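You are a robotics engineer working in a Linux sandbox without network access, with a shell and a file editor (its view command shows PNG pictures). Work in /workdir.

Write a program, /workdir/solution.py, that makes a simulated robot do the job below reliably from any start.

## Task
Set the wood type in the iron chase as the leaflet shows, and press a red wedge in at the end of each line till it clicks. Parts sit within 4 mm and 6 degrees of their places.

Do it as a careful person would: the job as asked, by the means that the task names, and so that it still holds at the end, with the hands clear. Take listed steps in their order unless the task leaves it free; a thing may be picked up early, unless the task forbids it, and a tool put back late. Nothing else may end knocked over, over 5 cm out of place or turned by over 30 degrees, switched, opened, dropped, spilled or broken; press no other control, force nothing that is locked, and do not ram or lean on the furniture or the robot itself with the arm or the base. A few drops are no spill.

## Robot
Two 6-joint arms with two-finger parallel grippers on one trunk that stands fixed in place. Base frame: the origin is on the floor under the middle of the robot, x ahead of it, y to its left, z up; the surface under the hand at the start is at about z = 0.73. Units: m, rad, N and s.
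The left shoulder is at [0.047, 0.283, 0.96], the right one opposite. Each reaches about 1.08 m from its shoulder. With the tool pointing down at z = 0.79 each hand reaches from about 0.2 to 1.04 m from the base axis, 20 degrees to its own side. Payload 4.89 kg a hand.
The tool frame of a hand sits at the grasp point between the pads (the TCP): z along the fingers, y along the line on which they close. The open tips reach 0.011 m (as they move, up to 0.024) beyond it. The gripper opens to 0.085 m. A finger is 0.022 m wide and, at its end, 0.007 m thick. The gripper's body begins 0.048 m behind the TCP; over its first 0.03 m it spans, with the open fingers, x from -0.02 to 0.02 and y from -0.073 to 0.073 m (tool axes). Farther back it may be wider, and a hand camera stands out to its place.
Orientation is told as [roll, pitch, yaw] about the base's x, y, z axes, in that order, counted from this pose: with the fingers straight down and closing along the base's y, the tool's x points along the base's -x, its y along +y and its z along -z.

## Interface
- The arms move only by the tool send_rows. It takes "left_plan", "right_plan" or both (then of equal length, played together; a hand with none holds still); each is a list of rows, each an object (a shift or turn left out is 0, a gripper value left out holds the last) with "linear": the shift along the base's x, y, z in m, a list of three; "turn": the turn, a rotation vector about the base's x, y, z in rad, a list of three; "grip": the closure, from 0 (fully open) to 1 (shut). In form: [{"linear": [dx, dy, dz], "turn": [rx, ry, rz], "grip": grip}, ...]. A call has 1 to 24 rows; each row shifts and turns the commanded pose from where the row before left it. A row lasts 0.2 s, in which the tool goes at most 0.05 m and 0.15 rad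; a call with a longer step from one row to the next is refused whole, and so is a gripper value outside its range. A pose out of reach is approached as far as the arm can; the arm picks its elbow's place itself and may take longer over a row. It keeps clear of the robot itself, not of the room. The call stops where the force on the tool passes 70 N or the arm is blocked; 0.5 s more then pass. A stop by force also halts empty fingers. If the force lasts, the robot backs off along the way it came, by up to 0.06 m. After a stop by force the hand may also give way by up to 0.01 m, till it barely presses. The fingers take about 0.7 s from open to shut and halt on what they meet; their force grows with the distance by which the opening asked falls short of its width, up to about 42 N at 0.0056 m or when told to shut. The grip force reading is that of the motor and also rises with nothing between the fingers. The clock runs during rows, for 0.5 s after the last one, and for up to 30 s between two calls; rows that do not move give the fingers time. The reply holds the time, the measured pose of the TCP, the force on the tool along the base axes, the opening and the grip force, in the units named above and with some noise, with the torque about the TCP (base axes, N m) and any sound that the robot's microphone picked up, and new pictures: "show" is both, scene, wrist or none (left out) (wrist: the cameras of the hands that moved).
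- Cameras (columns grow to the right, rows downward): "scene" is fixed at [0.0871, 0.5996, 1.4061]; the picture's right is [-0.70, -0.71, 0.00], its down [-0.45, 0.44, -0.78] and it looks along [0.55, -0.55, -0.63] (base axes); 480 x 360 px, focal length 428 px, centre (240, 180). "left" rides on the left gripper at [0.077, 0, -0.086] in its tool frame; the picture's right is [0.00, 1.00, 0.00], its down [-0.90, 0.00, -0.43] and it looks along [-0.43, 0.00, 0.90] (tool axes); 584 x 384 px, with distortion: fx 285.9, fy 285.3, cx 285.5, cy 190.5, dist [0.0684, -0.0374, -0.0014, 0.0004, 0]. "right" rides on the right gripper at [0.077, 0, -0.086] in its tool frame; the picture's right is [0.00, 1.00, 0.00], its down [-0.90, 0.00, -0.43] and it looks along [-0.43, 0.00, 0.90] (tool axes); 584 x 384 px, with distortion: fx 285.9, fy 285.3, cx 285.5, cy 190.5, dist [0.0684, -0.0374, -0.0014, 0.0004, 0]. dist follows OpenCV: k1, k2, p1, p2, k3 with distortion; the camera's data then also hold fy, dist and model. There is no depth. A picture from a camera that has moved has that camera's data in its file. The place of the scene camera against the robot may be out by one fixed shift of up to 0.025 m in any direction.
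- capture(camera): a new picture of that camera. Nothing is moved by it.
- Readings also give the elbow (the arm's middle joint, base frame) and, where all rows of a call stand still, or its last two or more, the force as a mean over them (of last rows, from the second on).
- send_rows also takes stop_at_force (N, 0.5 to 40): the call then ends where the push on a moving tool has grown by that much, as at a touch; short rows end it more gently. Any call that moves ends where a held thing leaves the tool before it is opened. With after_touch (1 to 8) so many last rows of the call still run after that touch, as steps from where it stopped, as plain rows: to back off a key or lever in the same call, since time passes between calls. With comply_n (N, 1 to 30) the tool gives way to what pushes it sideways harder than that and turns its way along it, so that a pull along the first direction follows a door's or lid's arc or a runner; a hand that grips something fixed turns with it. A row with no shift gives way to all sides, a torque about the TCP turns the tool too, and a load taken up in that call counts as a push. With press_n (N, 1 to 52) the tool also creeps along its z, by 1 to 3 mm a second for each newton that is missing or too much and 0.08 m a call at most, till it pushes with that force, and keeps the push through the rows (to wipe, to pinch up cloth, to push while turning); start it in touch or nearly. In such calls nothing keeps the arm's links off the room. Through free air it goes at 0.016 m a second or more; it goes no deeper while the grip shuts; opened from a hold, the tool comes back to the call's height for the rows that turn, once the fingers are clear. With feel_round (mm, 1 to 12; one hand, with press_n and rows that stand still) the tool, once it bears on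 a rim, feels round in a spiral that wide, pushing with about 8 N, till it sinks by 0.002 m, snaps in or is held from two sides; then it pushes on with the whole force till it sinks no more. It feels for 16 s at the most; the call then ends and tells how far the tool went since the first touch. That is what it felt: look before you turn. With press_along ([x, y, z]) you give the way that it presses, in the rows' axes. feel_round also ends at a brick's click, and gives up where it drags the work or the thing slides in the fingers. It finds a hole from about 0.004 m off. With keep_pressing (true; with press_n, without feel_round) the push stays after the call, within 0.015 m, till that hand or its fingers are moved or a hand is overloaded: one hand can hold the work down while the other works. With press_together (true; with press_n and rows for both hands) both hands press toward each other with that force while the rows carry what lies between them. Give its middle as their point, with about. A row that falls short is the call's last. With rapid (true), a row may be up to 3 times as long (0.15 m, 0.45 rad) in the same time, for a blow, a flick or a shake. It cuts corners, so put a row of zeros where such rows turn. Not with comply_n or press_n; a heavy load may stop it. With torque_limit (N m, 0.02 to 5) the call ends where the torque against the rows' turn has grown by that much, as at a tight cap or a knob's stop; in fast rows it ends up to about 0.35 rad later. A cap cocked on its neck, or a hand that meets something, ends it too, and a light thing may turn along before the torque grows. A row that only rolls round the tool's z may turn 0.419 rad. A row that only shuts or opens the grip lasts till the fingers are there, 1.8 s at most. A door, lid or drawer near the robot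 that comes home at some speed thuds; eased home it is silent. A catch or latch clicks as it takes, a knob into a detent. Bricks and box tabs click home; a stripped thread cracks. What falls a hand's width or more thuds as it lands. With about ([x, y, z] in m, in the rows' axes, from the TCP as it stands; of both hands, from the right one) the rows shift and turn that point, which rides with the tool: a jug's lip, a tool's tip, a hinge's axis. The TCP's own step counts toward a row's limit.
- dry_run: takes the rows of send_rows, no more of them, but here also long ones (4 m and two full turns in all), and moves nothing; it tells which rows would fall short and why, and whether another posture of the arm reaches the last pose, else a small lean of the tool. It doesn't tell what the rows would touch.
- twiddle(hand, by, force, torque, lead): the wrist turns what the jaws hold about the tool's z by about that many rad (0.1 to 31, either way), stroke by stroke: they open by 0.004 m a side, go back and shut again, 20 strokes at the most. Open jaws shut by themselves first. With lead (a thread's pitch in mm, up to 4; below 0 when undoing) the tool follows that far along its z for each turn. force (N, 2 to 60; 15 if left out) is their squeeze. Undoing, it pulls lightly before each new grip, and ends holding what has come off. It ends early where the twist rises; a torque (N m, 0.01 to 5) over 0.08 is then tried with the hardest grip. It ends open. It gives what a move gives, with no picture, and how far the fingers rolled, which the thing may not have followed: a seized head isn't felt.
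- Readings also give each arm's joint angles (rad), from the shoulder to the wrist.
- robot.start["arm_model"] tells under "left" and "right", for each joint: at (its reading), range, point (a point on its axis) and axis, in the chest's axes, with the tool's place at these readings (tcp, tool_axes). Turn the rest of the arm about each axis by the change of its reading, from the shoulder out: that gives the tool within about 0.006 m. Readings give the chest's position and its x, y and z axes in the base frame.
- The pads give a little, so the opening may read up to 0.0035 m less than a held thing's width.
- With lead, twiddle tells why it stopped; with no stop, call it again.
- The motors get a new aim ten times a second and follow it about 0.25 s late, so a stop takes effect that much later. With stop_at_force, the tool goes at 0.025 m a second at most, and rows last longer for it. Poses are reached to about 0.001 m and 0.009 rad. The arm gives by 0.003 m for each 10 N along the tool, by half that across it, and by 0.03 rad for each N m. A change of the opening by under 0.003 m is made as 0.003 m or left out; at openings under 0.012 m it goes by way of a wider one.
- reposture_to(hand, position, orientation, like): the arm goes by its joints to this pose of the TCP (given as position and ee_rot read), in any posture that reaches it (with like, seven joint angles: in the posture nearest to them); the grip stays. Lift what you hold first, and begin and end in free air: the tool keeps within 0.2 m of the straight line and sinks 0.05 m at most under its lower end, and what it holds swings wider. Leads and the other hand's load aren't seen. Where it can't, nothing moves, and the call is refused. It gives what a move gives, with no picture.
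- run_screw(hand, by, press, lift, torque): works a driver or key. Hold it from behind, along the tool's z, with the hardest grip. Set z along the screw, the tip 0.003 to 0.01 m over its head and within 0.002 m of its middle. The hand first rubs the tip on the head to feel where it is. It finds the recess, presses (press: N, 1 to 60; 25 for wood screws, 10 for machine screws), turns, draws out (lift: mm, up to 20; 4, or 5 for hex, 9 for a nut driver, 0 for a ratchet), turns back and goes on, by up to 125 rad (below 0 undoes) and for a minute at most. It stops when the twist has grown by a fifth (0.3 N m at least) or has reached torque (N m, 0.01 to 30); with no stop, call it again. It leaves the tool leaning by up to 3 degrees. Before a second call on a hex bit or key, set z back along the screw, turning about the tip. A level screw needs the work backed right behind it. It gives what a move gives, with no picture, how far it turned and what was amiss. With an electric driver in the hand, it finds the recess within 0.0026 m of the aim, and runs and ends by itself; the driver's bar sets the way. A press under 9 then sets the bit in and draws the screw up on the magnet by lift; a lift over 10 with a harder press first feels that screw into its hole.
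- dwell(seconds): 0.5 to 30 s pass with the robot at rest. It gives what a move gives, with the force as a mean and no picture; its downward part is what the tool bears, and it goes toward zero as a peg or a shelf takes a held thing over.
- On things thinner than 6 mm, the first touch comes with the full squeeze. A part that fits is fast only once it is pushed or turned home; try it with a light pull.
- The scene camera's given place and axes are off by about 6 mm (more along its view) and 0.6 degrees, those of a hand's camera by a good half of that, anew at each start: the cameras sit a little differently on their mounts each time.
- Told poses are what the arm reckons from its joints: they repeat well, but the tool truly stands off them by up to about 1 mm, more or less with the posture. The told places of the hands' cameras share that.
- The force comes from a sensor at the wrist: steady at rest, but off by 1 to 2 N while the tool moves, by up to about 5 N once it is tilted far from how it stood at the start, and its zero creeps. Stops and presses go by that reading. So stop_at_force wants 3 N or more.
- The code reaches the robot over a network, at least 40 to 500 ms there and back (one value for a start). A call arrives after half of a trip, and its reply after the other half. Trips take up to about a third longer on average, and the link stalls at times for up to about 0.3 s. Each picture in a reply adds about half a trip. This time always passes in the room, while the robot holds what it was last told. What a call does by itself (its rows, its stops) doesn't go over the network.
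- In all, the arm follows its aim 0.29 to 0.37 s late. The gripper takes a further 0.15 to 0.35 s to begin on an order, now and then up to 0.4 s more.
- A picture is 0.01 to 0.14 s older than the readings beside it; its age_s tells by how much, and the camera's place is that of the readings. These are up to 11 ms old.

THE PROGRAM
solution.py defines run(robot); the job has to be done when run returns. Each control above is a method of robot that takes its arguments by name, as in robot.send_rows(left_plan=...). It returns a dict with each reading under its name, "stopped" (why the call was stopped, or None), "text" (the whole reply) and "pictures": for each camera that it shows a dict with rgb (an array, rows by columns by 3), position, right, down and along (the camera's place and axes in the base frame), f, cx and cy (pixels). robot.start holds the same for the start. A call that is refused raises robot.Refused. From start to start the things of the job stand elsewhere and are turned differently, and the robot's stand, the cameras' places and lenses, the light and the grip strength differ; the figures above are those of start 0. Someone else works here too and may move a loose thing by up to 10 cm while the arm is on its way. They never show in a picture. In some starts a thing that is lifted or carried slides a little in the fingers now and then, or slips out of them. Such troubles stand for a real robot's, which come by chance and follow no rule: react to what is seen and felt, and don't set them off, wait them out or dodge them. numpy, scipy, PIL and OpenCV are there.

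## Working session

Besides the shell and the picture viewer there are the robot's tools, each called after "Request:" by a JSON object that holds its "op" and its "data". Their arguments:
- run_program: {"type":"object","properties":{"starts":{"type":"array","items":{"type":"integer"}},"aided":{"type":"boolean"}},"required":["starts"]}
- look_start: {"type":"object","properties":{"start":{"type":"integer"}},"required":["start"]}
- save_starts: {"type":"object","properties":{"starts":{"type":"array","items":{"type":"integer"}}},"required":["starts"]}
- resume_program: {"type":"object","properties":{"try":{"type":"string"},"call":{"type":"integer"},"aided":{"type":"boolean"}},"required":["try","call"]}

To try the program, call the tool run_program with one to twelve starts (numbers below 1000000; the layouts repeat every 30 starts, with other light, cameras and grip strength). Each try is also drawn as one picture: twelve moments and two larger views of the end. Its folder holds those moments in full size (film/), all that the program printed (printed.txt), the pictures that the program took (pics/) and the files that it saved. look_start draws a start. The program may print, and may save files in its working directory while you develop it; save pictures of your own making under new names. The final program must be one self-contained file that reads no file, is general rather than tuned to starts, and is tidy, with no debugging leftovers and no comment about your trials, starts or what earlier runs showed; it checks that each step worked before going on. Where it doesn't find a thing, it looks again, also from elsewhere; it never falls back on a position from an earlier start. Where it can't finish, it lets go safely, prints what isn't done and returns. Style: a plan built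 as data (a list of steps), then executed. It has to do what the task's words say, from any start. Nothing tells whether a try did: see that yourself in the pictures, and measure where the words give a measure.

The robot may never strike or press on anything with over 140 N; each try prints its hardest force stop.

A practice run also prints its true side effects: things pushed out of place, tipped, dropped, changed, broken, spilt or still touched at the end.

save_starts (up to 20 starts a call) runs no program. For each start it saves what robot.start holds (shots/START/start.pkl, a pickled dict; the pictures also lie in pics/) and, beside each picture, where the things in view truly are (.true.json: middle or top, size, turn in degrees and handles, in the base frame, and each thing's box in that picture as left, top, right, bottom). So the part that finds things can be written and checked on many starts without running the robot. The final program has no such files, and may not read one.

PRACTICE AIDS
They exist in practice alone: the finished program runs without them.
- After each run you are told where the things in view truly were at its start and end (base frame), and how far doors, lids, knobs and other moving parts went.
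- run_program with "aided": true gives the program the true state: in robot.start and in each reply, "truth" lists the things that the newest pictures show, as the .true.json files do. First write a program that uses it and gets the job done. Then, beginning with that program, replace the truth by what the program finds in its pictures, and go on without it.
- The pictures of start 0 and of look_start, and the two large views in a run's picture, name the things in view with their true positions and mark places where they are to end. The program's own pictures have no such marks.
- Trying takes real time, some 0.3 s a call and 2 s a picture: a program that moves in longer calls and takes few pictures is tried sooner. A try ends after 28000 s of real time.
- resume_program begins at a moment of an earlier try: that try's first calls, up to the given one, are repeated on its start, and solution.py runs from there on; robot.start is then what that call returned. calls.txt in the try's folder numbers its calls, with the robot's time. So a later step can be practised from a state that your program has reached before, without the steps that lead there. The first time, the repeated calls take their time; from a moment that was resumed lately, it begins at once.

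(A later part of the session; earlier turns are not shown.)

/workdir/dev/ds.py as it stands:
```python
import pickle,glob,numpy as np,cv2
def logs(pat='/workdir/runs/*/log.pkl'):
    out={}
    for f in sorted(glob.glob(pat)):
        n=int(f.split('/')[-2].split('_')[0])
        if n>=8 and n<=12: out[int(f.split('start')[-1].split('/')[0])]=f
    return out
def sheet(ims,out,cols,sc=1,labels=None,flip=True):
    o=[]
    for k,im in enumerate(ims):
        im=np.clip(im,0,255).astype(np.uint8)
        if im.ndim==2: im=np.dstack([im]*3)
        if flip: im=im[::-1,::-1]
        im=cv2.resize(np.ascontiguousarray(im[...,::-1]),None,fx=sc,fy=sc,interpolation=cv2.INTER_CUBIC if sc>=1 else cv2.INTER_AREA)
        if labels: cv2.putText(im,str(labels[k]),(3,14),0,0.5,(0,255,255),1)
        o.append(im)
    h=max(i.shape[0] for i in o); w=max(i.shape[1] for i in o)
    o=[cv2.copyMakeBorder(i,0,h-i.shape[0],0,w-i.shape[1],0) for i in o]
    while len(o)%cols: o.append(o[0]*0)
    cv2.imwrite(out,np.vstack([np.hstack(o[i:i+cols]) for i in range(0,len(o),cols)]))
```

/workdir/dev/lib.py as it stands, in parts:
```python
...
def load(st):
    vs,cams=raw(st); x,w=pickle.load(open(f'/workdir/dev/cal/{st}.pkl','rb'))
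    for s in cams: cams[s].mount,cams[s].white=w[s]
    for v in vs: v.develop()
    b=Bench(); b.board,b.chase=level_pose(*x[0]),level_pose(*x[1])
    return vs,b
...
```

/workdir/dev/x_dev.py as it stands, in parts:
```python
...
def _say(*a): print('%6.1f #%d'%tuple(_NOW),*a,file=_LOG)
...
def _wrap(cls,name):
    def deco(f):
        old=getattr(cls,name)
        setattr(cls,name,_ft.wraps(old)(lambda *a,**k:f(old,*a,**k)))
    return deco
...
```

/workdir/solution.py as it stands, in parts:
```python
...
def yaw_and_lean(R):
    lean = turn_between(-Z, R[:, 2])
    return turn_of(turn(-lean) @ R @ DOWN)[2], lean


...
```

```bash
cd /workdir; cat dev/p/e_arm.py dev/p/f_planner.py
```

```text
# ---------------------------------------------------------------------------------------------------- the arms

class Mishap(Exception):
    """Something did not go as expected; the point, if any, is where to look before trying again."""

    def __init__(self, what, point=None):
        super().__init__(what)
        self.point = point


def hand_turn(yaw, lean=(0, 0, 0)):
    return turn(lean) @ turn(yaw * Z) @ DOWN


def yaw_and_lean(R):
    lean = turn_between(-Z, R[:, 2])
    return turn_of(turn(-lean) @ R @ DOWN)[2], lean


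def way_between(start, goal, step):
    """Tool poses from start to goal, a row apart. The wrist never turns through the back."""
    (yaw0, lean0), (yaw1, lean1) = yaw_and_lean(start.R), yaw_and_lean(goal.R)
    count = int(max(norm(goal.p - start.p) / step, (abs(yaw1 - yaw0) + norm(lean1 - lean0)) / 0.14)) + 1
    return [Pose(start.p + t * (goal.p - start.p), hand_turn(yaw0 + t * (yaw1 - yaw0), lean0 + t * (lean1 - lean0)))
            for t in np.linspace(0, 1, count + 1)]


def hand_boxes(shut, opened):
    """Middles and half sizes of boxes, in the tool frame, round all that the hand fills between two openings."""
    tip, inner, outer = tip_length(shut) / MM, shut / MM / 2, opened / MM / 2
    spans = [((-11, side * inner, tip - back), (11, side * (outer + thickness), tip - front))
             for thickness, front, back in ((7.5, 0, 6), (11, 5, 10), (14, 9, 40)) for side in (1, -1)]
    spans += [((-18, -outer - 35, -45), (18, outer + 35, tip - 35)),
              ((-22, -outer / 2 - 60, -92), (22, outer / 2 + 60, -40)),
              ((-42, -42, -315), (42, 42, -88)),
              ((-58, -22, -120), (-28, 22, -77)),
              ((58, -25, -125), (103, 25, -78))]
    low, high = np.moveaxis(np.array(spans) * MM, 1, 0)
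    return np.array([(low + high) / 2, np.abs(high - low) / 2])


def clearances(obstacles, tools, bodies):
    """For each tool pose, with its boxes, the least distance to the obstacles, up to 10 mm."""
    bodies = np.array(bodies)
    turns = np.array([tool.R for tool in tools])
    centres = np.array([tool.p for tool in tools])[:, None] + bodies[:, 0] @ turns.swapaxes(1, 2)
    least, radii = np.full(len(tools), 10 * MM), norm(bodies[:, 1])
    for obstacle in obstacles:
        i, k = np.nonzero((obstacle.distance(centres) - radii < least[:, None]) & (least > -3 * MM)[:, None])
        np.minimum.at(least, i, obstacle.separation(centres[i, k], turns[i], bodies[i, 1, k]))
    return least


class Arm:
    """One arm: its readings, its reach and its moves."""

    def __init__(self, robot, side):
        self.robot, self.side, self.camera, self.heard = robot, side, Camera(), ""
        self.read(robot.start)
        self.lens = self.tool.inverse() @ self.view().eye
        self.base = np.add(robot.start["arm_model"][side]["point"][0], robot.start["chest position"])
        self.sign = np.sign(self.base[1])
        self.rest = Pose(np.array([0.45, 0.45 * self.sign, 1.02]), DOWN)

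    def read(self, reply):
        def reading(name):
            return np.array(reply[f"{self.side}_{name}"], float)

        self.reply, self.gap, self.force = reply, float(reading("finger_gap")), reading("wrist_force")
        self.tool = Pose(reading("position"), Rotation.from_euler("xyz", reading("ee_rot")).as_matrix() @ DOWN)
        self.heard += str(reply.get("heard") or "")

    def view(self):
        return View(self.reply["pictures"][self.side], self.camera, self.tool, self.gap)

    def reaches(self, *poses):
        """Whether the arm gets to the poses without stretching out, winding its wrist up or lowering it to the bench."""
        for pose in poses:
            hand = pose.p - HAND_LENGTH * pose.R[:, 2]
            out, offset = (hand - self.base)[:2], ARM_OFFSET * self.sign
            pan = np.arctan2(out[1], out[0]) + np.arcsin(np.clip(offset / norm(out), -1, 1))
            across = np.array([-np.sin(pan), np.cos(pan), 0])
            ahead = unit(np.cross(pose.R[:, 2], across))
            wrist = hand - WRIST_LENGTH * ahead
            roll = np.arctan2(pose.R[:, 1] @ ahead, -pose.R[:, 0] @ ahead)
            if not (0.25 < norm(wrist - self.base + offset * across) < ARM_LENGTH - 0.015 and abs(roll) < 2.8
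                    and wrist[2] > BOARD_TOP + 0.13 and abs(yaw_and_lean(pose.R)[0]) < 2.6):
                return False
        return True

    def viewpoint(self, point, distance, yaw, lean):
        """The tool pose that puts a point in the middle of the picture, leaning outward by so much."""
        R = hand_turn(yaw, lean * np.cross(unit((point - self.base) * (1, 1, 0)), Z))
        return Pose(point - R @ (self.lens.p + distance * self.lens.R[:, 2]), R)

    def send(self, rows, look=False, **options):
        """Plays rows, with a picture at their end if asked; tells whether they ran without a stop."""
        for first in range(0, len(rows), 24):
            if look and first + 24 >= len(rows):
                options["show"] = "wrist"
            self.read(self.robot.send_rows(**{f"{self.side}_plan": rows[first:first + 24]}, **options))
            if self.reply["stopped"]:
                return False
        return True

    def move(self, *goals, step=0.045, gap=None, look=False, **options):
        """Goes straight from goal to goal, beginning where the tool was last measured."""
        ways = [way_between(a, b, step) for a, b in zip((self.tool,) + goals, goals)]
        rows = [{"linear": (b.p - a.p).tolist(), "turn": turn_of(b.R @ a.R.T).tolist()}
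                for way in ways for a, b in zip(way, way[1:])]
        rows += [{"linear": [0, 0, 0]} for _ in range(3 * look)]
        if gap is not None:
            rows[0]["grip"] = self.closure(gap)
        return self.send(rows, look, **options)

    def set_gap(self, gap):
        return self.send([{"grip": self.closure(gap)}])

    @staticmethod
    def closure(gap):
        return float(np.clip(1 - gap / FULL_GAP, 0, 1))


# ---------------------------------------------------------------------------------------------------- planning

APPROACH, LIFT, MAX_LEAN = 45 * MM, 35 * MM, np.radians(58)
TIPS_ABOVE_FOOT = POCKET_DEPTH + 1.5 * MM


@dataclass(frozen=True)
class Place:
    """A place in the chase: the line, and the count from its right end. The last of a line is its wedge's."""
    line: int
    index: int

    @property
    def name(self):
        return [*WORDS[self.line], WEDGE][self.index]

    def __str__(self):
        return f"the {self.name} of {WORDS[self.line]}"

    def pose(self, chase):
        """Where the part stands when all before it are pushed together."""
        half = SHAPES[self.name].half
        before = sum(2 * SHAPES[name].half[0] for name in WORDS[self.line][:self.index])
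        y = before + half[0] - POCKET_LENGTHS[self.line] / 2 + (MM if self.name == WEDGE else 0)
        return chase @ level_pose((1 - self.line) * POCKET_PITCH, y, CHASE[2] - POCKET_DEPTH + half[2], -np.pi / 2)


@dataclass(eq=False)
class Grasp:
    """A way to hold a part: the tool's pose in the part's frame, the width held and the opening to come with."""
    hold: Pose
    width: float
    opening: float
    merit: float

    def __post_init__(self):
        self.boxes = hand_boxes(self.width, self.opening)


def grasps(shape, axis, angle, offsets, depths):
    """Grasps that close along an axis of a shape and come in at an angle to its top, with the camera on either side.

    The finger tips end at each depth past the shape's middle, shifted sideways by each offset."""
    closing, width = np.eye(3)[axis], 2 * shape.half[axis]
    ahead = turn(angle * closing) @ -Z
    aside = np.cross(closing, ahead) * (-1 if axis else 1)
    low, high = shape.vertices.min(0), shape.vertices.max(0)
    face = grid(*[np.arange(a + MM / 2, b, MM) if k != axis else [0.0] for k, (a, b) in enumerate(zip(low, high))])
    for offset, depth in itertools.product(offsets, depths):
        touch = np.sum((np.abs(face @ aside - offset) < FINGER_WIDTH / 2) & (face @ ahead < depth - 2 * MM))
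        for side, play in itertools.product((1, -1), (10 * MM, 5.5 * MM)) if touch >= 45 else ():
            R = np.array([np.cross(side * closing, ahead), side * closing, ahead]).T
            hold = Pose(offset * aside + (depth - tip_length(width)) * ahead, R)
            yield Grasp(hold, width, width + play, min(touch, 160) / 250 - abs(offset) / 0.04 + play / 0.03)


def setting_grasps(shape):
    """Grasps for setting a part: the fingers stay above the chase and clear of the letter before it."""
    least = max(0, FINGER_WIDTH / 2 + 1.5 * MM - shape.half[0])
    return list(grasps(shape, 1, 0, -least - np.arange(0, 8, 2.5) * MM, [shape.half[2] - TIPS_ABOVE_FOOT]))


def moving_grasps(shape, pose, ups):
    """Grasps by which a part at this pose can be taken up and then stood with one of these axes up."""
    found = []
    for axis, quarter, degrees in itertools.product((1, 0), range(4), (0, 12, 24, 35, 45, 55, 66, 78)):
        angle = np.radians(90 * quarter + degrees)
        back = turn(angle * np.eye(3)[axis]) @ Z
        if min(pose.R[2] @ back, np.max(ups @ back)) > np.cos(MAX_LEAN):
            found += grasps(shape, axis, angle, np.arange(-9, 10, 3) * MM, np.arange(-4, 6, 2) * MM)
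    return found


@dataclass
class Move:
    """An arm takes a part, seen at this pose, and sets it in the chase or, if given, at a stop on the mat."""
    arm: Arm
    part: Part
    pose: Pose
    grasp: Grasp
    merit: float
    stop: Pose = None


class Planner:
    """Finds how a part gets to its place: at once, or by stops at which it is turned or changes hands."""

    def __init__(self, bench, arms):
        self.bench, self.arms, self.failed = bench, arms, []

    def ranked(self, part, options, least):
        """Those (pose, grasp, merit) with that much room for the hand, with room and lean counted in, best first."""
        if not options:
            return []
        tools = [pose @ grasp.hold for pose, grasp, _ in options]
        room = clearances(self.bench.boxes(but=part), tools, [grasp.boxes for _, grasp, _ in options])
        return sorted(((pose, grasp, merit + min(clear, 4 * MM) / 0.003 - 0.8 * (1 + tool.R[2, 2]))
                       for (pose, grasp, merit), tool, clear in zip(options, tools, room) if clear >= least),
                      key=lambda option: -option[2])

    def can_work(self, arm, tool):
        if any(arm is who and norm(tool.p - bad.p) < 8 * MM and np.sum(tool.R * bad.R) > 2.98 for who, bad in self.failed):
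            return False
        return arm.reaches(tool, tool.moved(-APPROACH * tool.R[:, 2]), tool.moved(LIFT * Z))

    def direct(self, part, pose, place, least):
        """The best move from a pose straight into the chase, or None."""
        twins = [pose, pose @ HALF_TURN][:1 + part.shape.symmetric] if pose.R[2, 2] > np.cos(MAX_LEAN) else []
        options = [(twin, grasp, grasp.merit) for twin in twins for grasp in setting_grasps(part.shape)]
        moves = [Move(arm, part, twin, grasp, merit - abs(yaw_and_lean((twin @ grasp.hold).R)[0]) / 20
                      - norm(pose.p - arm.base) / 2)
                 for twin, grasp, merit in self.ranked(part, options, least)[:12] for arm in self.arms
                 if self.can_work(arm, twin @ grasp.hold) and self.can_work(arm, place.pose(self.bench.chase) @ grasp.hold)]
        return max(moves, key=lambda move: move.merit, default=None)

    def free_spots(self, part, arms):
        """Points on the mat or just before the board, well apart, that have room and that one of the arms reaches."""
        x, y = MAT / 2 - 22 * MM
        across = np.linspace(-y, y, 64)
        points = self.bench.board(np.r_[grid(np.linspace(-x, x, 22), across, [0.0]).reshape(-1, 3),
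                                        grid([-x - 80 * MM], across, [-BOARD_HEIGHT]).reshape(-1, 3)])
        room = np.min([box.distance(points + 6 * MM * Z) for box in self.bench.boxes(but=part)
                       if box.top > self.bench.board.p[2] + MM], 0)
        merit = np.where(room > 30 * MM, np.minimum(room, 0.055) / 0.1 - norm(points - part.pose.p), -np.inf)
        spots = []
        while len(spots) < 10 and merit.max() > -np.inf:
            spot = points[merit.argmax()]
            if any(arm.reaches(Pose(spot + 0.08 * Z, DOWN)) for arm in arms):
                spots.append((spot, merit.max()))
            merit[norm(points - spot) < 45 * MM] = -np.inf
        return spots

    def stops(self, part, held, ups, spots, least):
        """Ways to stand a part, held by one of the grasps, with one of these axes up, best first."""
        options = []
        for (grasp, merit), up in itertools.product(held, ups):
            if -grasp.hold.R[:, 2] @ up > np.cos(MAX_LEAN):
                height = np.abs(up) @ part.half
                options += [(Pose(spot + height * Z, R), grasp, merit + near - 20 * height)
                            for R in turns_with([up], 12) for spot, near in spots]
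        return self.ranked(part, options, least)

    def by_stop(self, part, pose, ups, spots, least, goes_on):
        """The best move to a stop with one of these axes up from which the part can go on, or None."""
        options = [(pose, grasp, grasp.merit) for grasp in moving_grasps(part.shape, pose, ups)]
        ground, takers, held = [box_in(Pose(np.zeros(3)), (-1, -1, -1), (1, 1, 0))], {}, []
        for _, grasp, merit in self.ranked(part, options, least):
            if len(held) < 8 and all(np.sum(grasp.hold.R * other.hold.R) < 2.999 for other in takers):
                up = ups[np.argmin(ups @ grasp.hold.R[:, 2])]
                stood = Pose(np.abs(up) @ part.half * Z, turn(turn_between(up, Z))) @ grasp.hold
                if clearances(ground, [stood], [grasp.boxes])[0] > 2 * MM:
                    takers[grasp] = [arm for arm in self.arms if self.can_work(arm, pose @ grasp.hold)]
                    held += [(grasp, merit)] if takers[grasp] else []
        tried = set()
        for stop, grasp, merit in self.stops(part, held, ups, spots, MM):
            arms = [arm for arm in takers[grasp] if self.can_work(arm, stop @ grasp.hold)]
            key = np.round(np.r_[stop.p, stop.R.ravel()], 3).tobytes()
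            if arms and key not in tried:
                tried.add(key)
                if goes_on(stop):
                    return Move(min(arms, key=lambda arm: norm(pose.p - arm.base)), part, pose, grasp, merit, stop)
            if len(tried) > 20:
                break
        return None

    def best(self, parts, place):
        """The first move of the shortest way to bring one of these parts to the place, or None."""
        setters = [arm for arm in self.arms if arm.reaches(Pose(place.pose(self.bench.chase).p + 0.05 * Z, DOWN))]

        def at_once(part, pose, least):
            return self.direct(part, pose, place, least)

        def by_one_stop(part, pose, least):
            return self.by_stop(part, pose, Z[None], self.free_spots(part, setters), least,
                                lambda stop: at_once(part, stop, 2 * MM))

        def by_two_stops(part, pose, least):
            return self.by_stop(part, pose, np.array([X, -X, Y, -Y]), self.free_spots(part, self.arms), least,
                                lambda stop: by_one_stop(part, stop, 1.5 * MM))

        for way, least in [(at_once, 1.3), (by_one_stop, 1.3), (by_two_stops, 1.3), (at_once, 0), (by_one_stop, 0),
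                           (by_two_stops, 0), (at_once, -2.5), (by_one_stop, -2.5)]:
            moves = [move for move in (way(part, part.pose, least * MM) for part in parts) if move]
            if moves:
                return max(moves, key=lambda move: move.merit)
        return None
```

```bash
cd /workdir; cat dev/p/g_job.py dev/x_dev.py
```

```text
# ---------------------------------------------------------------------------------------------------- the job

STOCK = Counter("".join(WORDS)) + Counter({WEDGE: len(WORDS), "E": 1})
# Points that the left arm looks at, in the board's frame, and its heading; the right arm's are their mirror images.
SURVEYS = [[(-0.09, 0.35, 0), (0.09, 0.35, 0), (0.11, 0.28, 1.5), (0.09, 0.17, 0), (-0.09, 0.17, 0), (-0.02, 0.02, 0),
            (0.11, 0.04, -1.5)],
           [(-0.16, 0.4, 0.8), (0, 0.42, 1.5), (0.1, 0.3, -1.5), (0.02, 0.25, 0), (-0.16, 0.22, -0.8), (0, 0.1, -1.5),
            (0.12, 0.02, 0), (-0.16, 0.03, 0)]]
ENTRY_GAP, RELEASE_PLAY = 3 * MM, 5 * MM


class Job:
    """The robot at work. A step either returns with its work checked or raises a Mishap."""

    def __init__(self, robot):
        self.arms = [Arm(robot, side) for side in ("left", "right")]
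        self.bench, self.arm, self.held = Bench(), self.arms[0], None
        self.planner, self.surveys, self.locked = Planner(self.bench, self.arms), itertools.cycle(SURVEYS), set()
        self.trusted = None

    # ---- moving

    def use(self, arm):
        """Makes this the working arm, with the other one out of the way."""
        for other in self.arms:
            if other is not arm and norm(other.tool.p - other.rest.p) > 0.02:
                self.arm = other
                self.travel(other.rest)
        self.arm = arm

    def travel(self, goal, **options):
        """Takes the tool to a pose, over everything on the bench but no higher than that needs."""
        arm, body = self.arm, hand_boxes(0, max(self.arm.gap, options.get("gap", 0)))
        if self.held:
            load = Part(self.held.part.shape, self.held.grasp.hold.inverse())
            body = np.concatenate([body, np.array([[load.pose.p], [np.abs(load.pose.R) @ load.half]])], 1)
        obstacles = self.bench.boxes() if self.bench.chase else []
        for rise in (0, 0.01, 0.02, 0.04, 0.07, 0.12):
            height = max(arm.tool.p[2], goal.p[2]) + rise
            ends = arm.tool.at_height(height), goal.at_height(height)
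            way = way_between(*ends, 15 * MM)
            if clearances(obstacles, way, [body] * len(way)).min() > 6 * MM:
                break
        if not arm.move(*ends, goal, step=0.03 if self.held else 0.045, **options):
            raise Mishap(f"the {arm.side} arm was stopped on its way: {arm.reply['stopped']}", arm.tool.p)
        if norm(arm.tool.p - goal.p) > 8 * MM or np.sum(arm.tool.R * goal.R) < 2.99:
            raise Mishap(f"the {arm.side} arm did not get where it was sent")

    def creep(self, goal, step, force):
        """Goes straight and slowly to a pose unless it touches something; tells whether it got there."""
        arrived = self.arm.move(goal, step=step, stop_at_force=force)
        self.check_grip()
        return arrived

    def check_grip(self):
        if self.held and not -4.5 * MM < self.arm.gap - self.held.grasp.width < 2 * MM:
            raise Mishap(f"the {self.held.part.name} is not between the fingers as it should be", self.arm.tool.p)

    def withdraw(self, distance, **options):
        if not self.arm.move(self.arm.tool.moved(-distance * self.arm.tool.R[:, 2]), step=0.02, **options):
            raise Mishap("the hand was stopped as it drew back", self.arm.tool.p)

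    # ---- looking

    def viewpoint(self, arm, point, distance, yaw):
        """A pose with room round it from which the arm sees the point, as upright as its reach allows, or None."""
        body, obstacles = hand_boxes(0, FULL_GAP), self.bench.boxes() if self.bench.chase else []
        for lean, farther in itertools.product(np.arange(0, 0.85, 0.08), (0, 0.04)):
            pose = arm.viewpoint(point, distance + farther, yaw, lean)
            if arm.reaches(pose) and pose.p[2] > BOARD_TOP + 0.055 and clearances(obstacles, [pose], [body])[0] > 8 * MM:
                return pose
        return None

    def look(self, poses):
        views = []
        for pose in filter(None, poses):
            self.travel(pose, gap=FULL_GAP, look=True)
            views.append(self.arm.view())
        return views

    def look_round(self, point):
        """Close pictures of a point from three sides."""
        self.use(min(self.arms, key=lambda arm: norm(point - arm.base) - 0.06 * (arm is self.arm)))
        point = np.r_[point[:2], self.bench.board.p[2]]
        sides = [(self.viewpoint(self.arm, point - 0.035 * turn(yaw * Z) @ X, 0.185, yaw) for yaw in yaws)
                 for yaws in ((-2.1, -1.7, -1.3), (0, 0.4, -0.4), (2.1, 1.7, 1.3))]
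        return self.look([next(filter(None, side), None) for side in sides])

    def find_board(self):
        """Looks over the bench from above till the mat is found."""
        views = []
        for x, y in ((0.74, 0.22), (0.55, 0.4), (0.9, 0.45), (0.9, 0.05)):
            for arm in self.arms:
                self.use(arm)
                views += self.look([self.viewpoint(arm, np.array([x, y * arm.sign, BOARD_TOP]), 0.45, 0)])
                calibrate_on_pads(arm.camera, [view for view in views if view.camera is arm.camera])
            if self.bench.find_board(views, level_pose(0.7, 0, BOARD_TOP, 0), 0.5, 0.6, 5 * MM):
                return self.bench.find_chase(views)
        raise Mishap("the board is not to be seen")

    def survey(self):
        """Pictures the whole board with both hands, calibrates on them and takes stock."""
        views, points = [], next(self.surveys)
        for arm in sorted(self.arms, key=lambda arm: arm is not self.arm):
            self.use(arm)
            own = self.look([self.viewpoint(arm, self.bench.board((x, y * arm.sign, 0)), 0.245, yaw * arm.sign)
                             for x, y, yaw in points])
            if not self.bench.parts:
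                calibrate_on_pads(arm.camera, own)
            views += own
        if not self.bench.find_board(views, self.bench.board, 0.12, 0.15, 2 * MM):
            raise Mishap("the board is not where it was")
        self.bench.find_chase(views)
        if not self.bench.calibrate(views):
            raise Mishap("the pictures of the board and the chase do not agree")
        self.bench.strays = []
        self.review(views)

    def review(self, views, close_to=None):
        """Takes stock from the pictures, then looks closely at all that is not plainly an upright letter."""
        bench, known = self.bench, len(self.bench.strays)
        bench.take_stock(views)
        surplus = Counter(part.name for part in bench.parts) - STOCK
        doubtful = [part for part in bench.loose if not part.inspected and
                    (not part.upright or part.misfit > GOOD_FIT or part.name == WEDGE or part.name in surplus)]
        for part, point in [(part, part.pose.p) for part in doubtful] + [(None, point) for point in bench.strays[known:]]:
            bench.replace(part, None)
            if part is None and (not self.missing() or any(box.distance(point) < 8 * MM for box in bench.parts)):
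                continue
            close = views if close_to is not None and norm((point - close_to)[:2]) < 0.03 else self.look_round(point)
            sure = Counter(other.name for other in bench.parts if other not in doubtful)
            names = [WEDGE] if part and part.name == WEDGE else STOCK - sure
            for choice in (names, SHAPES):
                found = bench.identify(close, point, ANY_WAY, [SHAPES[name] for name in choice]) if choice else None
                if found and found.misfit < GOOD_FIT:
                    break
            if found:
                found.inspected = True
                bench.replace(None, found)

    def missing(self):
        return STOCK - Counter(part.name for part in self.bench.parts)

    def search(self, point):
        """Looks again round a point, and over the whole board if that loses a part."""
        missing = self.missing().total() - (self.held is not None)
        self.held = None
        self.review(self.look_round(point), point)
        if self.missing().total() > missing:
            self.survey()

    # ---- handling

    def confirm(self, move):
        """Checks in the picture from over a part that it and what is round it are as believed, and corrects its pose."""
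        bench, view, part = self.bench, self.arm.view(), move.part
        patches = bench.patches([view], part.pose.p, part)
        if abs(part.pose.R[2] @ part.up) > 0.9999:
            seen = fit_part(Part(part.shape, move.pose), patches, ON_THE_LEVEL, (3, 2, 1))
        else:
            seen = fit_part(Part(part.shape, move.pose), patches, np.array([5, 5, 0, 0, 0, 20]) * MM, (3, 2, 1), view.eye.R)
        if seen.misfit > FAIR_FIT or norm(seen.pose.p - part.pose.p) > 6 * MM:
            raise Mishap(f"the {part.name} is not where it was", part.pose.p)
        if part.upright and part.name != WEDGE:
            best = max((rate(Part(SHAPES[name], pose), patches, 1) for name in LETTERS
                        for pose in (seen.pose, seen.pose @ HALF_TURN)), key=lambda other: other.gain)
            if best.gain > seen.gain + 0.02 * seen.area:
                bench.replace(part, best)
                raise Mishap(f"what was taken for the {part.name} reads otherwise from close by", part.pose.p)
        part.pose = move.pose = seen.pose
        if bench.traces([view], part.pose.p, 55 * MM).strongest() is not None:
            raise Mishap(f"something new lies near the {part.name}", part.pose.p)

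    def pick(self, move):
        arm, part, grasp = move.arm, move.part, move.grasp
        self.use(arm)
        tool = move.pose @ grasp.hold
        self.travel(tool.moved(-APPROACH * tool.R[:, 2]), gap=grasp.opening, look=True)
        try:
            self.confirm(move)
        except Mishap:
            doubted, self.trusted = self.trusted, part.pose.p
            if doubted is None or norm(doubted - part.pose.p) > 3 * MM or part not in self.bench.loose:
                raise
        tool, self.trusted = move.pose @ grasp.hold, None
        self.planner.failed.append((arm, tool))
        if not (self.creep(tool.moved(-12 * MM * tool.R[:, 2]), 5 * MM, 8) and self.creep(tool, 2.5 * MM, 8)):
            raise Mishap(f"the fingers met something on their way to the {part.name}", part.pose.p)
        arm.set_gap(0)
        self.held = move
        self.bench.replace(part, None)
        self.check_grip()
        arm.move(arm.tool.moved(LIFT * Z), step=0.012)
        self.check_grip()
        self.planner.failed.pop()

    def carry(self, pose):
        """Brings the held part to a pose and sees how it now sits in the fingers; gives the picture."""
        arm, move = self.arm, self.held
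        self.travel(pose @ move.grasp.hold, look=True)
        self.check_grip()
        view, part = arm.view(), Part(move.part.shape, arm.tool @ move.grasp.hold.inverse())
        seen = fit_part(part, self.bench.patches([view], part.pose.p, part), np.array([0.6, 0.3, 0.6, 0, 20, 0]) * MM,
                        (3, 2, 1), arm.tool.R)
        hold = seen.pose.inverse() @ arm.tool
        if seen.misfit < FAIR_FIT:
            turned = np.sum(hold.R * move.grasp.hold.R) < 2.99
            hold = hold if turned else Pose(seen.pose.p, part.pose.R).inverse() @ arm.tool
            move.grasp = Grasp(hold, move.grasp.width, move.grasp.opening, 0)
        return view, seen

    def let_go(self, play):
        self.arm.set_gap(self.held.grasp.width + play)
        self.held = None

    def stand(self, stop):
        """Stands the held part on a free spot."""
        bench, move = self.bench, self.held
        view, seen = self.carry(stop.moved(LIFT * Z))
        traces = bench.traces([view], stop.p, 40 * MM)
        traces.explain(seen)
        if seen.misfit < FAIR_FIT and traces.strongest() is not None:
            bench.strays.append(traces.strongest())
            raise Mishap("something lies on the spot that was free", stop.p)
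        tool = stop @ move.grasp.hold
        if self.creep(tool.moved(8 * MM * Z), 5 * MM, 6):
            self.creep(tool.moved(0.3 * MM * Z), 1.5 * MM, 4)
        if self.arm.tool.p[2] > tool.p[2] + 8 * MM:
            raise Mishap(f"the {move.part.name} met something over the free spot", stop.p)
        self.let_go(move.grasp.opening - move.grasp.width)
        self.withdraw(APPROACH)
        if move.part.upright and abs(stop.R[2, 2] - 1) < 1e-6:
            move.part.pose = stop
            bench.replace(None, move.part)
        else:
            self.review(self.look_round(stop.p), stop.p)

    def insert(self, place):
        """Lowers the held part into its pocket beside the one before it, and pushes a letter up to that."""
        bench, arm = self.bench, self.arm
        before = bench.seated.get(Place(place.line, place.index - 1))
        slack = 0 if before is None else bench.chase.local(before.pose.p)[1] - bench.chase.local(
            Place(place.line, place.index - 1).pose(bench.chase).p)[1]
        entry = 0 if place.name == WEDGE else ENTRY_GAP + max(slack, 0)
        view, seen = self.carry(place.pose(bench.chase).moved(entry * bench.chase.R[:, 1] + (TYPE_HEIGHT + 9 * MM) * Z))
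        if seen.misfit > FAIR_FIT or seen.tilt > 0.2:
            raise Mishap(f"the {place.name} sits askew in the fingers")
        bench.loose.append(seen)
        tracked = bench.track_chase(view)
        bench.replace(seen, None)
        if not tracked:
            raise Mishap("the chase is not where it was", bench.chase.p)
        home = place.pose(bench.chase) @ self.held.grasp.hold
        floor = 1.5 * MM if place.name == WEDGE else 0.4 * MM
        for x, y in ((0, 0), (1.3, 0), (-1.3, 0), (0, 2), (0, -2), (2.6, 1), (-2.6, 1)):
            tool = home.moved(bench.chase.R @ (x * MM, entry + y * MM, 0))
            if self.creep(tool.moved((POCKET_DEPTH + 2.5 * MM) * Z), 5 * MM, 6):
                for force in (5, 4):
                    if self.creep(tool.moved(floor * Z), 1.5 * MM, force) or arm.tool.p[2] < home.p[2] + 4 * MM:
                        break
            if arm.tool.p[2] < home.p[2] + 5 * MM:
                break
            arm.move(arm.tool.moved(8 * MM * Z), step=5 * MM)
        else:
            raise Mishap(f"the {place.name} does not go into the chase", bench.chase.p)
        if place.name != WEDGE:
            along = bench.chase.R[:, 1]
            self.creep(arm.tool.moved(((home.p - arm.tool.p) @ along - 0.3 * MM) * along), 0.6 * MM, 4)
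        self.let_go(RELEASE_PLAY)
        self.withdraw(APPROACH, look=True)
        seen = self.seen_at(place, [arm.view()])
        if seen is None:
            raise Mishap(f"the {place.name} does not sit in its place", home.p)
        bench.seated[place] = seen

    def seen_at(self, place, views):
        """The part that stands in this place in the pictures, or None."""
        part = self.bench.seated.get(place) or Part(SHAPES[place.name], place.pose(self.bench.chase))
        seen = fit_part(part, self.bench.patches(views, part.pose.p, part), ON_THE_LEVEL, (3, 2, 1))
        off = place.pose(self.bench.chase).inverse() @ seen.pose
        return seen if seen.misfit < FAIR_FIT and norm(off.p) < 4 * MM and abs(off.yaw) < 0.08 else None

    def recover(self, mishap):
        """Frees the hand, putting down what it still holds, and looks at where things went wrong."""
        arm, move = self.arm, self.held
        if move and arm.gap > 10 * MM and arm.tool.p[2] > self.bench.board.p[2] + 45 * MM or move and abs(
                arm.gap - move.grasp.width) < 4.5 * MM:
            arm.move(arm.tool.moved(LIFT * Z), step=0.012)
            move.grasp = Grasp(move.grasp.hold, arm.gap, arm.gap + 8 * MM, 0)
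            move.part.pose = arm.tool @ move.grasp.hold.inverse()
            spots = [spot for spot in self.planner.free_spots(move.part, [arm])
                     if all(norm(spot[0] - point) > 45 * MM for point in self.bench.strays)]
            stops = self.planner.stops(move.part, [(move.grasp, 0)], move.part.up[None], spots, -5 * MM)
            stop = next((stop for stop, _, _ in stops if self.planner.can_work(arm, stop @ move.grasp.hold)), None)
            if stop is not None:
                self.stand(stop)
        elif move:
            arm.set_gap(move.grasp.opening)
        if arm.tool.p[2] < BOARD_TOP + 0.06:
            self.withdraw(APPROACH)
        if mishap.point is not None and self.bench.chase:
            self.search(mishap.point)
        self.held = None

    # ---- steps

    def take_stock(self):
        self.find_board()
        self.survey()
        if self.missing():
            self.survey()

    def set_part(self, place):
        """Brings a part of the right kind to its place, by as many stops as it needs."""
        for _ in range(5):
            parts = [part for part in self.bench.loose if part.name == place.name]
            on_chase = [part for part in parts if np.all(np.abs(self.bench.chase.local(part.pose.p))[:2] < CHASE[:2] / 2)]
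            move = self.planner.best(on_chase or parts, place)
            if move is None:
                self.planner.failed.clear()
                self.survey()
                raise Mishap(f"there is no {place.name} that a hand can take")
            self.pick(move)
            if move.stop is None:
                return self.insert(place)
            self.stand(move.stop)
        raise Mishap(f"the {place.name} does not come to stand upright within reach")

    def press_wedge(self, place):
        """Presses a wedge down with the shut fingers, harder and harder, till it clicks."""
        arm, wedge = self.arm, self.bench.seated[place]
        if not self.clicked():
            top = wedge.pose.at_height(wedge.top + tip_length(0)).moved(3.5 * MM * self.bench.chase.R[:, 1])
            tool = Pose(top.p, hand_turn(np.pi / 2 * np.sign(yaw_and_lean(arm.tool.R)[0]) + self.bench.chase.yaw))
            self.travel(tool.moved(20 * MM * Z), gap=0)
            self.creep(tool, 2 * MM, 5)
            for force in (20, 35, 50):
                if not self.clicked():
                    arm.send([{"linear": [0, 0, 0]}] * 4, press_n=force)
            self.withdraw(APPROACH)
        if not self.clicked():
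            raise Mishap(f"{place} did not click")
        self.locked.add(place)

    def clicked(self):
        return any(sound in self.arm.heard for sound in ("snap", "click"))

    def lock_line(self, place):
        if place not in self.bench.seated:
            for arm in self.arms:
                arm.heard = ""
            self.set_part(place)
        self.press_wedge(place)

    def check_forme(self):
        """Looks at the finished chase from two sides and names what does not stand in its place."""
        self.use(min(self.arms, key=lambda arm: norm(self.bench.chase.p - arm.base)))
        views = self.look([self.viewpoint(self.arm, self.bench.chase((x, 0, 0.02)), 0.2, 0) for x in (-0.04, 0.04)])
        wrong = [str(place) for place in self.bench.seated if self.seen_at(place, views) is None]
        if wrong:
            raise Mishap("out of place in the chase: " + ", ".join(wrong))

    def clear_hands(self):
        self.use(None)


@dataclass(frozen=True)
class Step:
    text: str
    action: object
    args: tuple = ()
    tries: int = 3


LETTER_PLACES = [Place(line, index) for line, word in enumerate(WORDS) for index in range(len(word))]
WEDGE_PLACES = [Place(line, len(word)) for line, word in enumerate(WORDS)]
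PLAN = [Step("find the board, the chase and the parts", Job.take_stock),
        *[Step(f"set {place}", Job.set_part, (place,), tries=10) for place in LETTER_PLACES],
        *[Step(f"press in {place}", Job.lock_line, (place,), tries=10) for place in WEDGE_PLACES],
        Step("check the finished forme", Job.check_forme, tries=1)]


def attempt(robot, job, action, *args):
    """Does an action; gives None, or the Mishap that ended it."""
    try:
        action(job, *args)
    except Mishap as mishap:
        return mishap
    except robot.Refused as refusal:
        return Mishap(f"the robot refused a move: {refusal}")
    return None


def carry_out(robot, job, step):
    """Tries a step till it works, recovering from each mishap; tells whether it did."""
    for _ in range(step.tries):
        mishap = attempt(robot, job, step.action, *step.args)
        if mishap is None:
            return True
        for _ in range(3):
            if mishap:
                print(f"{step.text}: {mishap}")
                mishap = attempt(robot, job, Job.recover, mishap)
    return False


def run(robot):
    job = Job(robot)
    for number, step in enumerate(PLAN):
        if not carry_out(robot, job, step):
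            print("Not done:", "; ".join(step.text for step in PLAN[number:]))
            break
    else:
        print("The three lines are set and their wedges have clicked.")
    attempt(robot, job, Job.clear_hands)


# ======== development instrumentation (never part of the final program)
import pickle as _pk, time as _tm, functools as _ft, traceback as _tb
_LOG=open('dev.txt','w',buffering=1); _VIEWS=[]; _NOW=[0.0,0]
np.set_printoptions(precision=1,suppress=True,linewidth=200)
def _say(*a): print('%6.1f #%d'%tuple(_NOW),*a,file=_LOG)
def _d(p): return p and f"{p.name[:1]}{np.degrees(p.tilt):.0f}:{p.misfit:.2f}@{np.round(p.pose.p*1000).astype(int).tolist()}y{np.degrees(p.pose.yaw):.0f}"
def _wrap(cls,name):
    def deco(f):
        old=getattr(cls,name)
        setattr(cls,name,_ft.wraps(old)(lambda *a,**k:f(old,*a,**k)))
    return deco
@_wrap(Arm,'send')
def _(old,self,rows,look=False,**o):
    p0=self.tool.p; ok=old(self,rows,look,**o); _NOW[0]=self.reply['time_s']; _NOW[1]+=(len(rows)+23)//24
    want=np.sum([r.get('linear',[0,0,0]) for r in rows],0)
    if o or not ok or self.reply.get('heard') or len(rows)==1:
        _say('    .',self.side[0],o,'want',want*1000,'miss',(self.tool.p-p0-want)*1000,'z%.1f'%(self.tool.p[2]*1000),'F',self.force,'gap%.1f'%(self.gap*1000),str(self.reply['stopped'] or '')[:70],self.reply.get('heard') or '')
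    return ok
@_wrap(Arm,'view')
def _(old,self):
    v=old(self); pic=self.reply['pictures'][self.side]
    if not _VIEWS or _VIEWS[-1]['t']!=self.reply['time_s'] or _VIEWS[-1]['side']!=self.side:
        import inspect; job=_JOB[0] if _JOB else None; b=job and job.bench
        _VIEWS.append(dict(t=self.reply['time_s'],side=self.side,tag='/'.join(f.function for f in inspect.stack()[2:8] if f.function not in('_','<lambda>')),pic={**pic,'rgb':cv2.imencode('.png',pic['rgb'])[1]},p=self.tool.p,R=self.tool.R,gap=self.gap,truth=self.reply.get('truth'),
            mount=self.camera.mount.copy(),white=self.camera.white.copy(),
            bench=b and b.chase and dict(board=(b.board.p,b.board.R),chase=(b.chase.p,b.chase.R),loose=[(p.name,p.pose.p,p.pose.R) for p in b.loose],seated=[((k.line,k.index),p.pose.p,p.pose.R) for k,p in b.seated.items()]),
            held=job and job.held and (job.held.part.name,job.held.grasp.hold.p,job.held.grasp.hold.R)))
    return v
_JOB=[]
@_wrap(Job,'__init__')
def _(old,self,robot): old(self,robot); _JOB.append(self)
@_wrap(Bench,'take_stock')
def _(old,self,views):
    k=list(self.loose); old(self,views); _say('stock v%d'%(len(_VIEWS)-1),len(self.parts),'-',[_d(p) for p in k if p not in self.loose],'+',[_d(p) for p in self.loose if p not in k],'strays',[np.round(p*1000) for p in self.strays])
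@_wrap(Bench,'identify')
def _(old,self,views,point,turns,shapes):
    r=old(self,views,point,turns,shapes)
    if turns is ANY_WAY: _say('  inspect v%d'%(len(_VIEWS)-1),np.round(point*1000),''.join(s.name[0] for s in shapes),_d(r))
    return r
_fe=fit_edges
def fit_edges(model,start,spread,reaches):
    x,s=_fe(model,start,spread,reaches); _say('  edges share %.2f'%s,'moved',(x-start)[:7]*1000); return x,s
@_wrap(Planner,'best')
def _(old,self,parts,place):
    t=_tm.process_time(); m=old(self,parts,place)
    if m:
        T=m.pose@m.grasp.hold; y,l=yaw_and_lean(T.R); s=f"{m.arm.side} {_d(m.part)} w{m.grasp.width*1000:.0f}/{m.grasp.opening*1000:.0f} yaw{np.degrees(y):.0f} lean{np.degrees(norm(l)):.0f} clear{1000*clearances(self.bench.boxes(but=m.part),[T],[m.grasp.boxes])[0]:.1f}"
        if m.stop: y,l=yaw_and_lean((m.stop@m.grasp.hold).R); s+=f" -> {np.round(m.stop.p*1000)} yaw{np.degrees(y):.0f} lean{np.degrees(norm(l)):.0f} up{Part(m.part.shape,m.stop).up}"
    _say('PLAN',place,m and s,'%.1fs'%(_tm.process_time()-t)); return m
_fp=fit_part
def fit_part(part,patches,spread,strides,axes=np.eye(3)):
    r=_fp(part,patches,spread,strides,axes); who=__import__('sys')._getframe(1).f_code.co_name
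    if who in('confirm','carry','seen_at'): _say('  '+who,'v%d'%(len(_VIEWS)-1),r.name,'misfit %.2f area %.0f'%(r.misfit,r.area),'shift',(r.pose.p-part.pose.p)@axes*1000,'turn',np.degrees(turn_of(r.pose.R@part.pose.R.T)@axes))
    return r
_at=attempt
def attempt(robot,job,action,*args):
    m=_at(robot,job,action,*args)
    if m: _say('MISHAP',m)
    return m
_run=run
def run(robot):
    try: _run(robot)
    finally:
        _say('cpu %.0f'%_tm.process_time(),'views',len(_VIEWS)); _pk.dump(_VIEWS,open('views.pkl','wb'))
```

Request:
{"op": "run_program", "data": {"starts": [0]}}

```text
start 0: the program ran to its end; ended at 44 s after 15 calls; force stops 0; side effects: none; picture: runs/011_start0/film.png
truly, at the start (base frame, m): letter c block middle [0.708, -0.084, 0.754], turned 21.0 degrees; letter a block middle [0.65, 0.348, 0.754], turned -110.0 degrees; letter r block middle [0.817, 0.428, 0.754], turned 178.0 degrees; letter d block middle [0.772, 0.266, 0.754], turned 132.0 degrees; letter s block middle [0.59, -0.213, 0.75], turned -112.0 degrees; letter c block middle [0.766, -0.081, 0.754], turned -151.0 degrees; letter o block middle [0.862, 0.1, 0.754], turned -176.0 degrees; letter i block middle [0.571, 0.362, 0.742], turned 71.0 degrees; letter n block middle [0.777, -0.237, 0.75], turned -140.0 degrees; letter s block middle [0.713, 0.314, 0.754], turned -90.0 degrees; letter b block middle [0.732, 0.39, 0.754], turned 77.0 degrees; letter o block middle [0.847, 0.303, 0.754], turned 104.0 degrees; letter o block middle [0.747, -0.01, 0.754], turned -76.0 degrees; letter k block middle [0.822, -0.034, 0.754], turned 169.0 degrees; letter s block middle [0.822, -0.173, 0.754], turned 100.0 degrees; red wedge middle [0.649,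 0.495, 0.74], turned -179.0 degrees
truly, at the end (base frame, m): letter c block middle [0.708, -0.084, 0.754], turned 21.0 degrees; letter a block middle [0.65, 0.348, 0.754], turned -110.0 degrees; letter r block middle [0.817, 0.428, 0.754], turned 178.0 degrees; letter d block middle [0.772, 0.266, 0.754], turned 132.0 degrees; letter s block middle [0.59, -0.213, 0.75], turned -112.0 degrees; letter c block middle [0.766, -0.081, 0.754], turned -151.0 degrees; letter o block middle [0.862, 0.1, 0.754], turned -176.0 degrees; letter i block middle [0.571, 0.362, 0.742], turned 71.0 degrees; letter n block middle [0.777, -0.237, 0.75], turned -140.0 degrees; letter s block middle [0.713, 0.314, 0.754], turned -90.0 degrees; letter b block middle [0.732, 0.39, 0.754], turned 77.0 degrees; letter o block middle [0.847, 0.303, 0.754], turned 104.0 degrees; letter o block middle [0.747, -0.01, 0.754], turned -76.0 degrees; letter k block middle [0.822, -0.034, 0.754], turned 169.0 degrees; letter s block middle [0.822, -0.173, 0.754], turned 100.0 degrees; red wedge middle [0.649, 0.495, 0.74], turned -179.0 degrees
find the board, the chase and the parts: the right arm did not get where it was sent
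find the board, the chase and the parts: the right arm did not get where it was sent
find the board, the chase and the parts: the right arm did not get where it was sent
Not done: find the board, the chase and the parts; set the C of CARDS; set the A of CARDS; set the R of CARDS; set the D of CARDS; set the S of CARDS; set the C of COINS; set the O of COINS; set the I of COINS; set the N of COINS; set the S of COINS; set the B of BOOKS; set the O of BOOKS; set the O of BOOKS; set the K of BOOKS; set the S of BOOKS; press in the wedge of CARDS; press in the wedge of COINS; press in the wedge of BOOKS; check the finished forme
```

```bash
cd /workdir; cat runs/011_start0/dev.txt; cat runs/011_start0/calls.txt | cut -c1-400; ls runs/011_start0
```

```text
  37.3 #12 MISHAP the right arm did not get where it was sent
  38.4 #13 MISHAP the right arm did not get where it was sent
  39.5 #14 MISHAP the right arm did not get where it was sent
  43.8 #15 cpu 1 views 11
1 2.3 s send_rows
2 4.4 s send_rows
3 7.3 s send_rows
4 10.6 s send_rows
5 13.8 s send_rows
6 16.6 s send_rows
7 20.9 s send_rows
8 25.1 s send_rows
9 28.1 s send_rows
10 30.9 s send_rows
11 35.4 s send_rows
12 37.3 s send_rows
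13 38.4 s send_rows
14 39.5 s send_rows
15 43.8 s send_rows
calls.txt
dev.txt
film
film.png
pics
printed.txt
solution.py
views.pkl
```

```bash
cd /workdir; cat >> dev/x_dev.py <<'EOF'
@_wrap(Job,'travel')
def _(old,self,goal,**o):
    a=self.arm; y0=yaw_and_lean(a.tool.R); p0=a.tool.p
    try: old(self,goal,**o)
    except Mishap:
        y,l=yaw_and_lean(goal.R); y1,l1=yaw_and_lean(a.tool.R)
        _say('TRAVEL',a.side,'from',p0*1000,np.degrees(y0[0]),np.degrees(y0[1]),'to',goal.p*1000,np.degrees(y),np.degrees(l),'got',a.tool.p*1000,np.degrees(y1),np.degrees(l1),'q',np.array(a.reply[a.side+'_joint angles'])*57.3,a.reply['text'][:400]); raise
EOF
python3 - <<'EOF'
import pickle,numpy as np,runpy
S=runpy.run_path('/workdir/solution.py') if False else None
V=pickle.load(open('/workdir/runs/011_start0/views.pkl','rb'))
np.set_printoptions(precision=3,suppress=True)
for v in V: print(v['t'],v['side'],v['tag'],v['p'],v['R'][:,2],v['R'][:,0])
EOF
cat dev/lib.py; ls dev; ls runs
```

```text
0.0 left __init__/__init__/run/run [0.623 0.233 1.027] [ 0.  0. -1.] [-1.  0.  0.]
0.0 right __init__/__init__/run/run [ 0.562 -0.356  1.072] [ 0.002  0.    -1.   ] [-1.     0.    -0.002]
4.4 left look/find_board/take_stock/attempt/attempt/carry_out [0.623 0.221 1.062] [ 0.  0. -1.] [-1.  0.  0.]
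10.6 right look/find_board/take_stock/attempt/attempt/carry_out [ 0.623 -0.219  1.062] [ 0.002  0.    -1.   ] [-1.     0.    -0.002]
13.8 right look/survey/take_stock/attempt/attempt/carry_out [ 0.617 -0.225  0.877] [-0.002  0.    -1.   ] [-1.     0.     0.002]
16.6 right look/survey/take_stock/attempt/attempt/carry_out [ 0.797 -0.225  0.877] [-0.002  0.    -1.   ] [-1.     0.     0.002]
20.9 right look/survey/take_stock/attempt/attempt/carry_out [ 0.844 -0.127  0.877] [-0.003 -0.    -1.   ] [-0.072  0.997 -0.   ]
25.1 right look/survey/take_stock/attempt/attempt/carry_out [ 0.797 -0.045  0.877] [ 0.002 -0.    -1.   ] [-1.     0.002 -0.002]
28.1 right look/survey/take_stock/attempt/attempt/carry_out [ 0.617 -0.045  0.877] [ 0.002 -0.    -1.   ] [-1.     0.002 -0.002]
30.9 right look/survey/take_stock/attempt/attempt/carry_out [0.686 0.105 0.876] [-0.005  0.001 -1.   ] [-1.    -0.005  0.005]
35.4 right look/survey/take_stock/attempt/attempt/carry_out [0.834 0.051 0.875] [ 0.064  0.047 -0.997] [-0.07  -0.996 -0.051]
import sys,pickle,time,glob,os
os.environ.setdefault('OMP_NUM_THREADS','1'); os.environ.setdefault('OPENBLAS_NUM_THREADS','1')
sys.path.insert(0,'/workdir/dev')
from ds import *
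for f in sorted(glob.glob('/workdir/dev/p/*.py')): exec(compile(open(f).read(),f,'exec'))
np.set_printoptions(precision=2,suppress=True,linewidth=220)
cv2.setNumThreads(1)
def raw(st):
    D=pickle.load(open(logs()[st],'rb')); cams={'left':Camera(),'right':Camera()}; vs=[]
    for e in D['log']:
        v=View(e['pic'],cams[e['side']],Pose(e['p'],e['R']),e['gap']); v.side=e['side']; v.tag=e['tag']; v.truth=e['truth'] or []; vs.append(v)
    return vs,cams
def load(st):
    vs,cams=raw(st); x,w=pickle.load(open(f'/workdir/dev/cal/{st}.pkl','rb'))
    for s in cams: cams[s].mount,cams[s].white=w[s]
    for v in vs: v.develop()
    b=Bench(); b.board,b.chase=level_pose(*x[0]),level_pose(*x[1])
    return vs,b
def nm(t): return WEDGE if 'wedge' in t['name'] else t['name'][7].upper()
base0.py
base1.py
build.sh
cal
cal.pkl
cam0.py
chk1.py
chk2.py
chk3.py
chk4.py
chk5.py
col.pkl
ds.py
lib.py
old
p
show.py
t_board.py
t_cal.py
t_cls.py
t_col.py
t_col2.py
t_d.py
t_fit.py
t_geo.py
t_gl.py
t_hand.py
t_ink.py
t_obs.py
t_odd.py
t_plan.py
t_stock.py
t_v.py
t_w.py
x_collect.py
x_dev.py
x_hand.py
003_start10
004_start0
005_start0
006_start0
007_start0
008_start0
008_start7
009_start1
009_start10
009_start12
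009_start13
009_start16
009_start17
009_start24
009_start28
009_start3
009_start5
009_start8
009_start9
010_start0
011_start0
```

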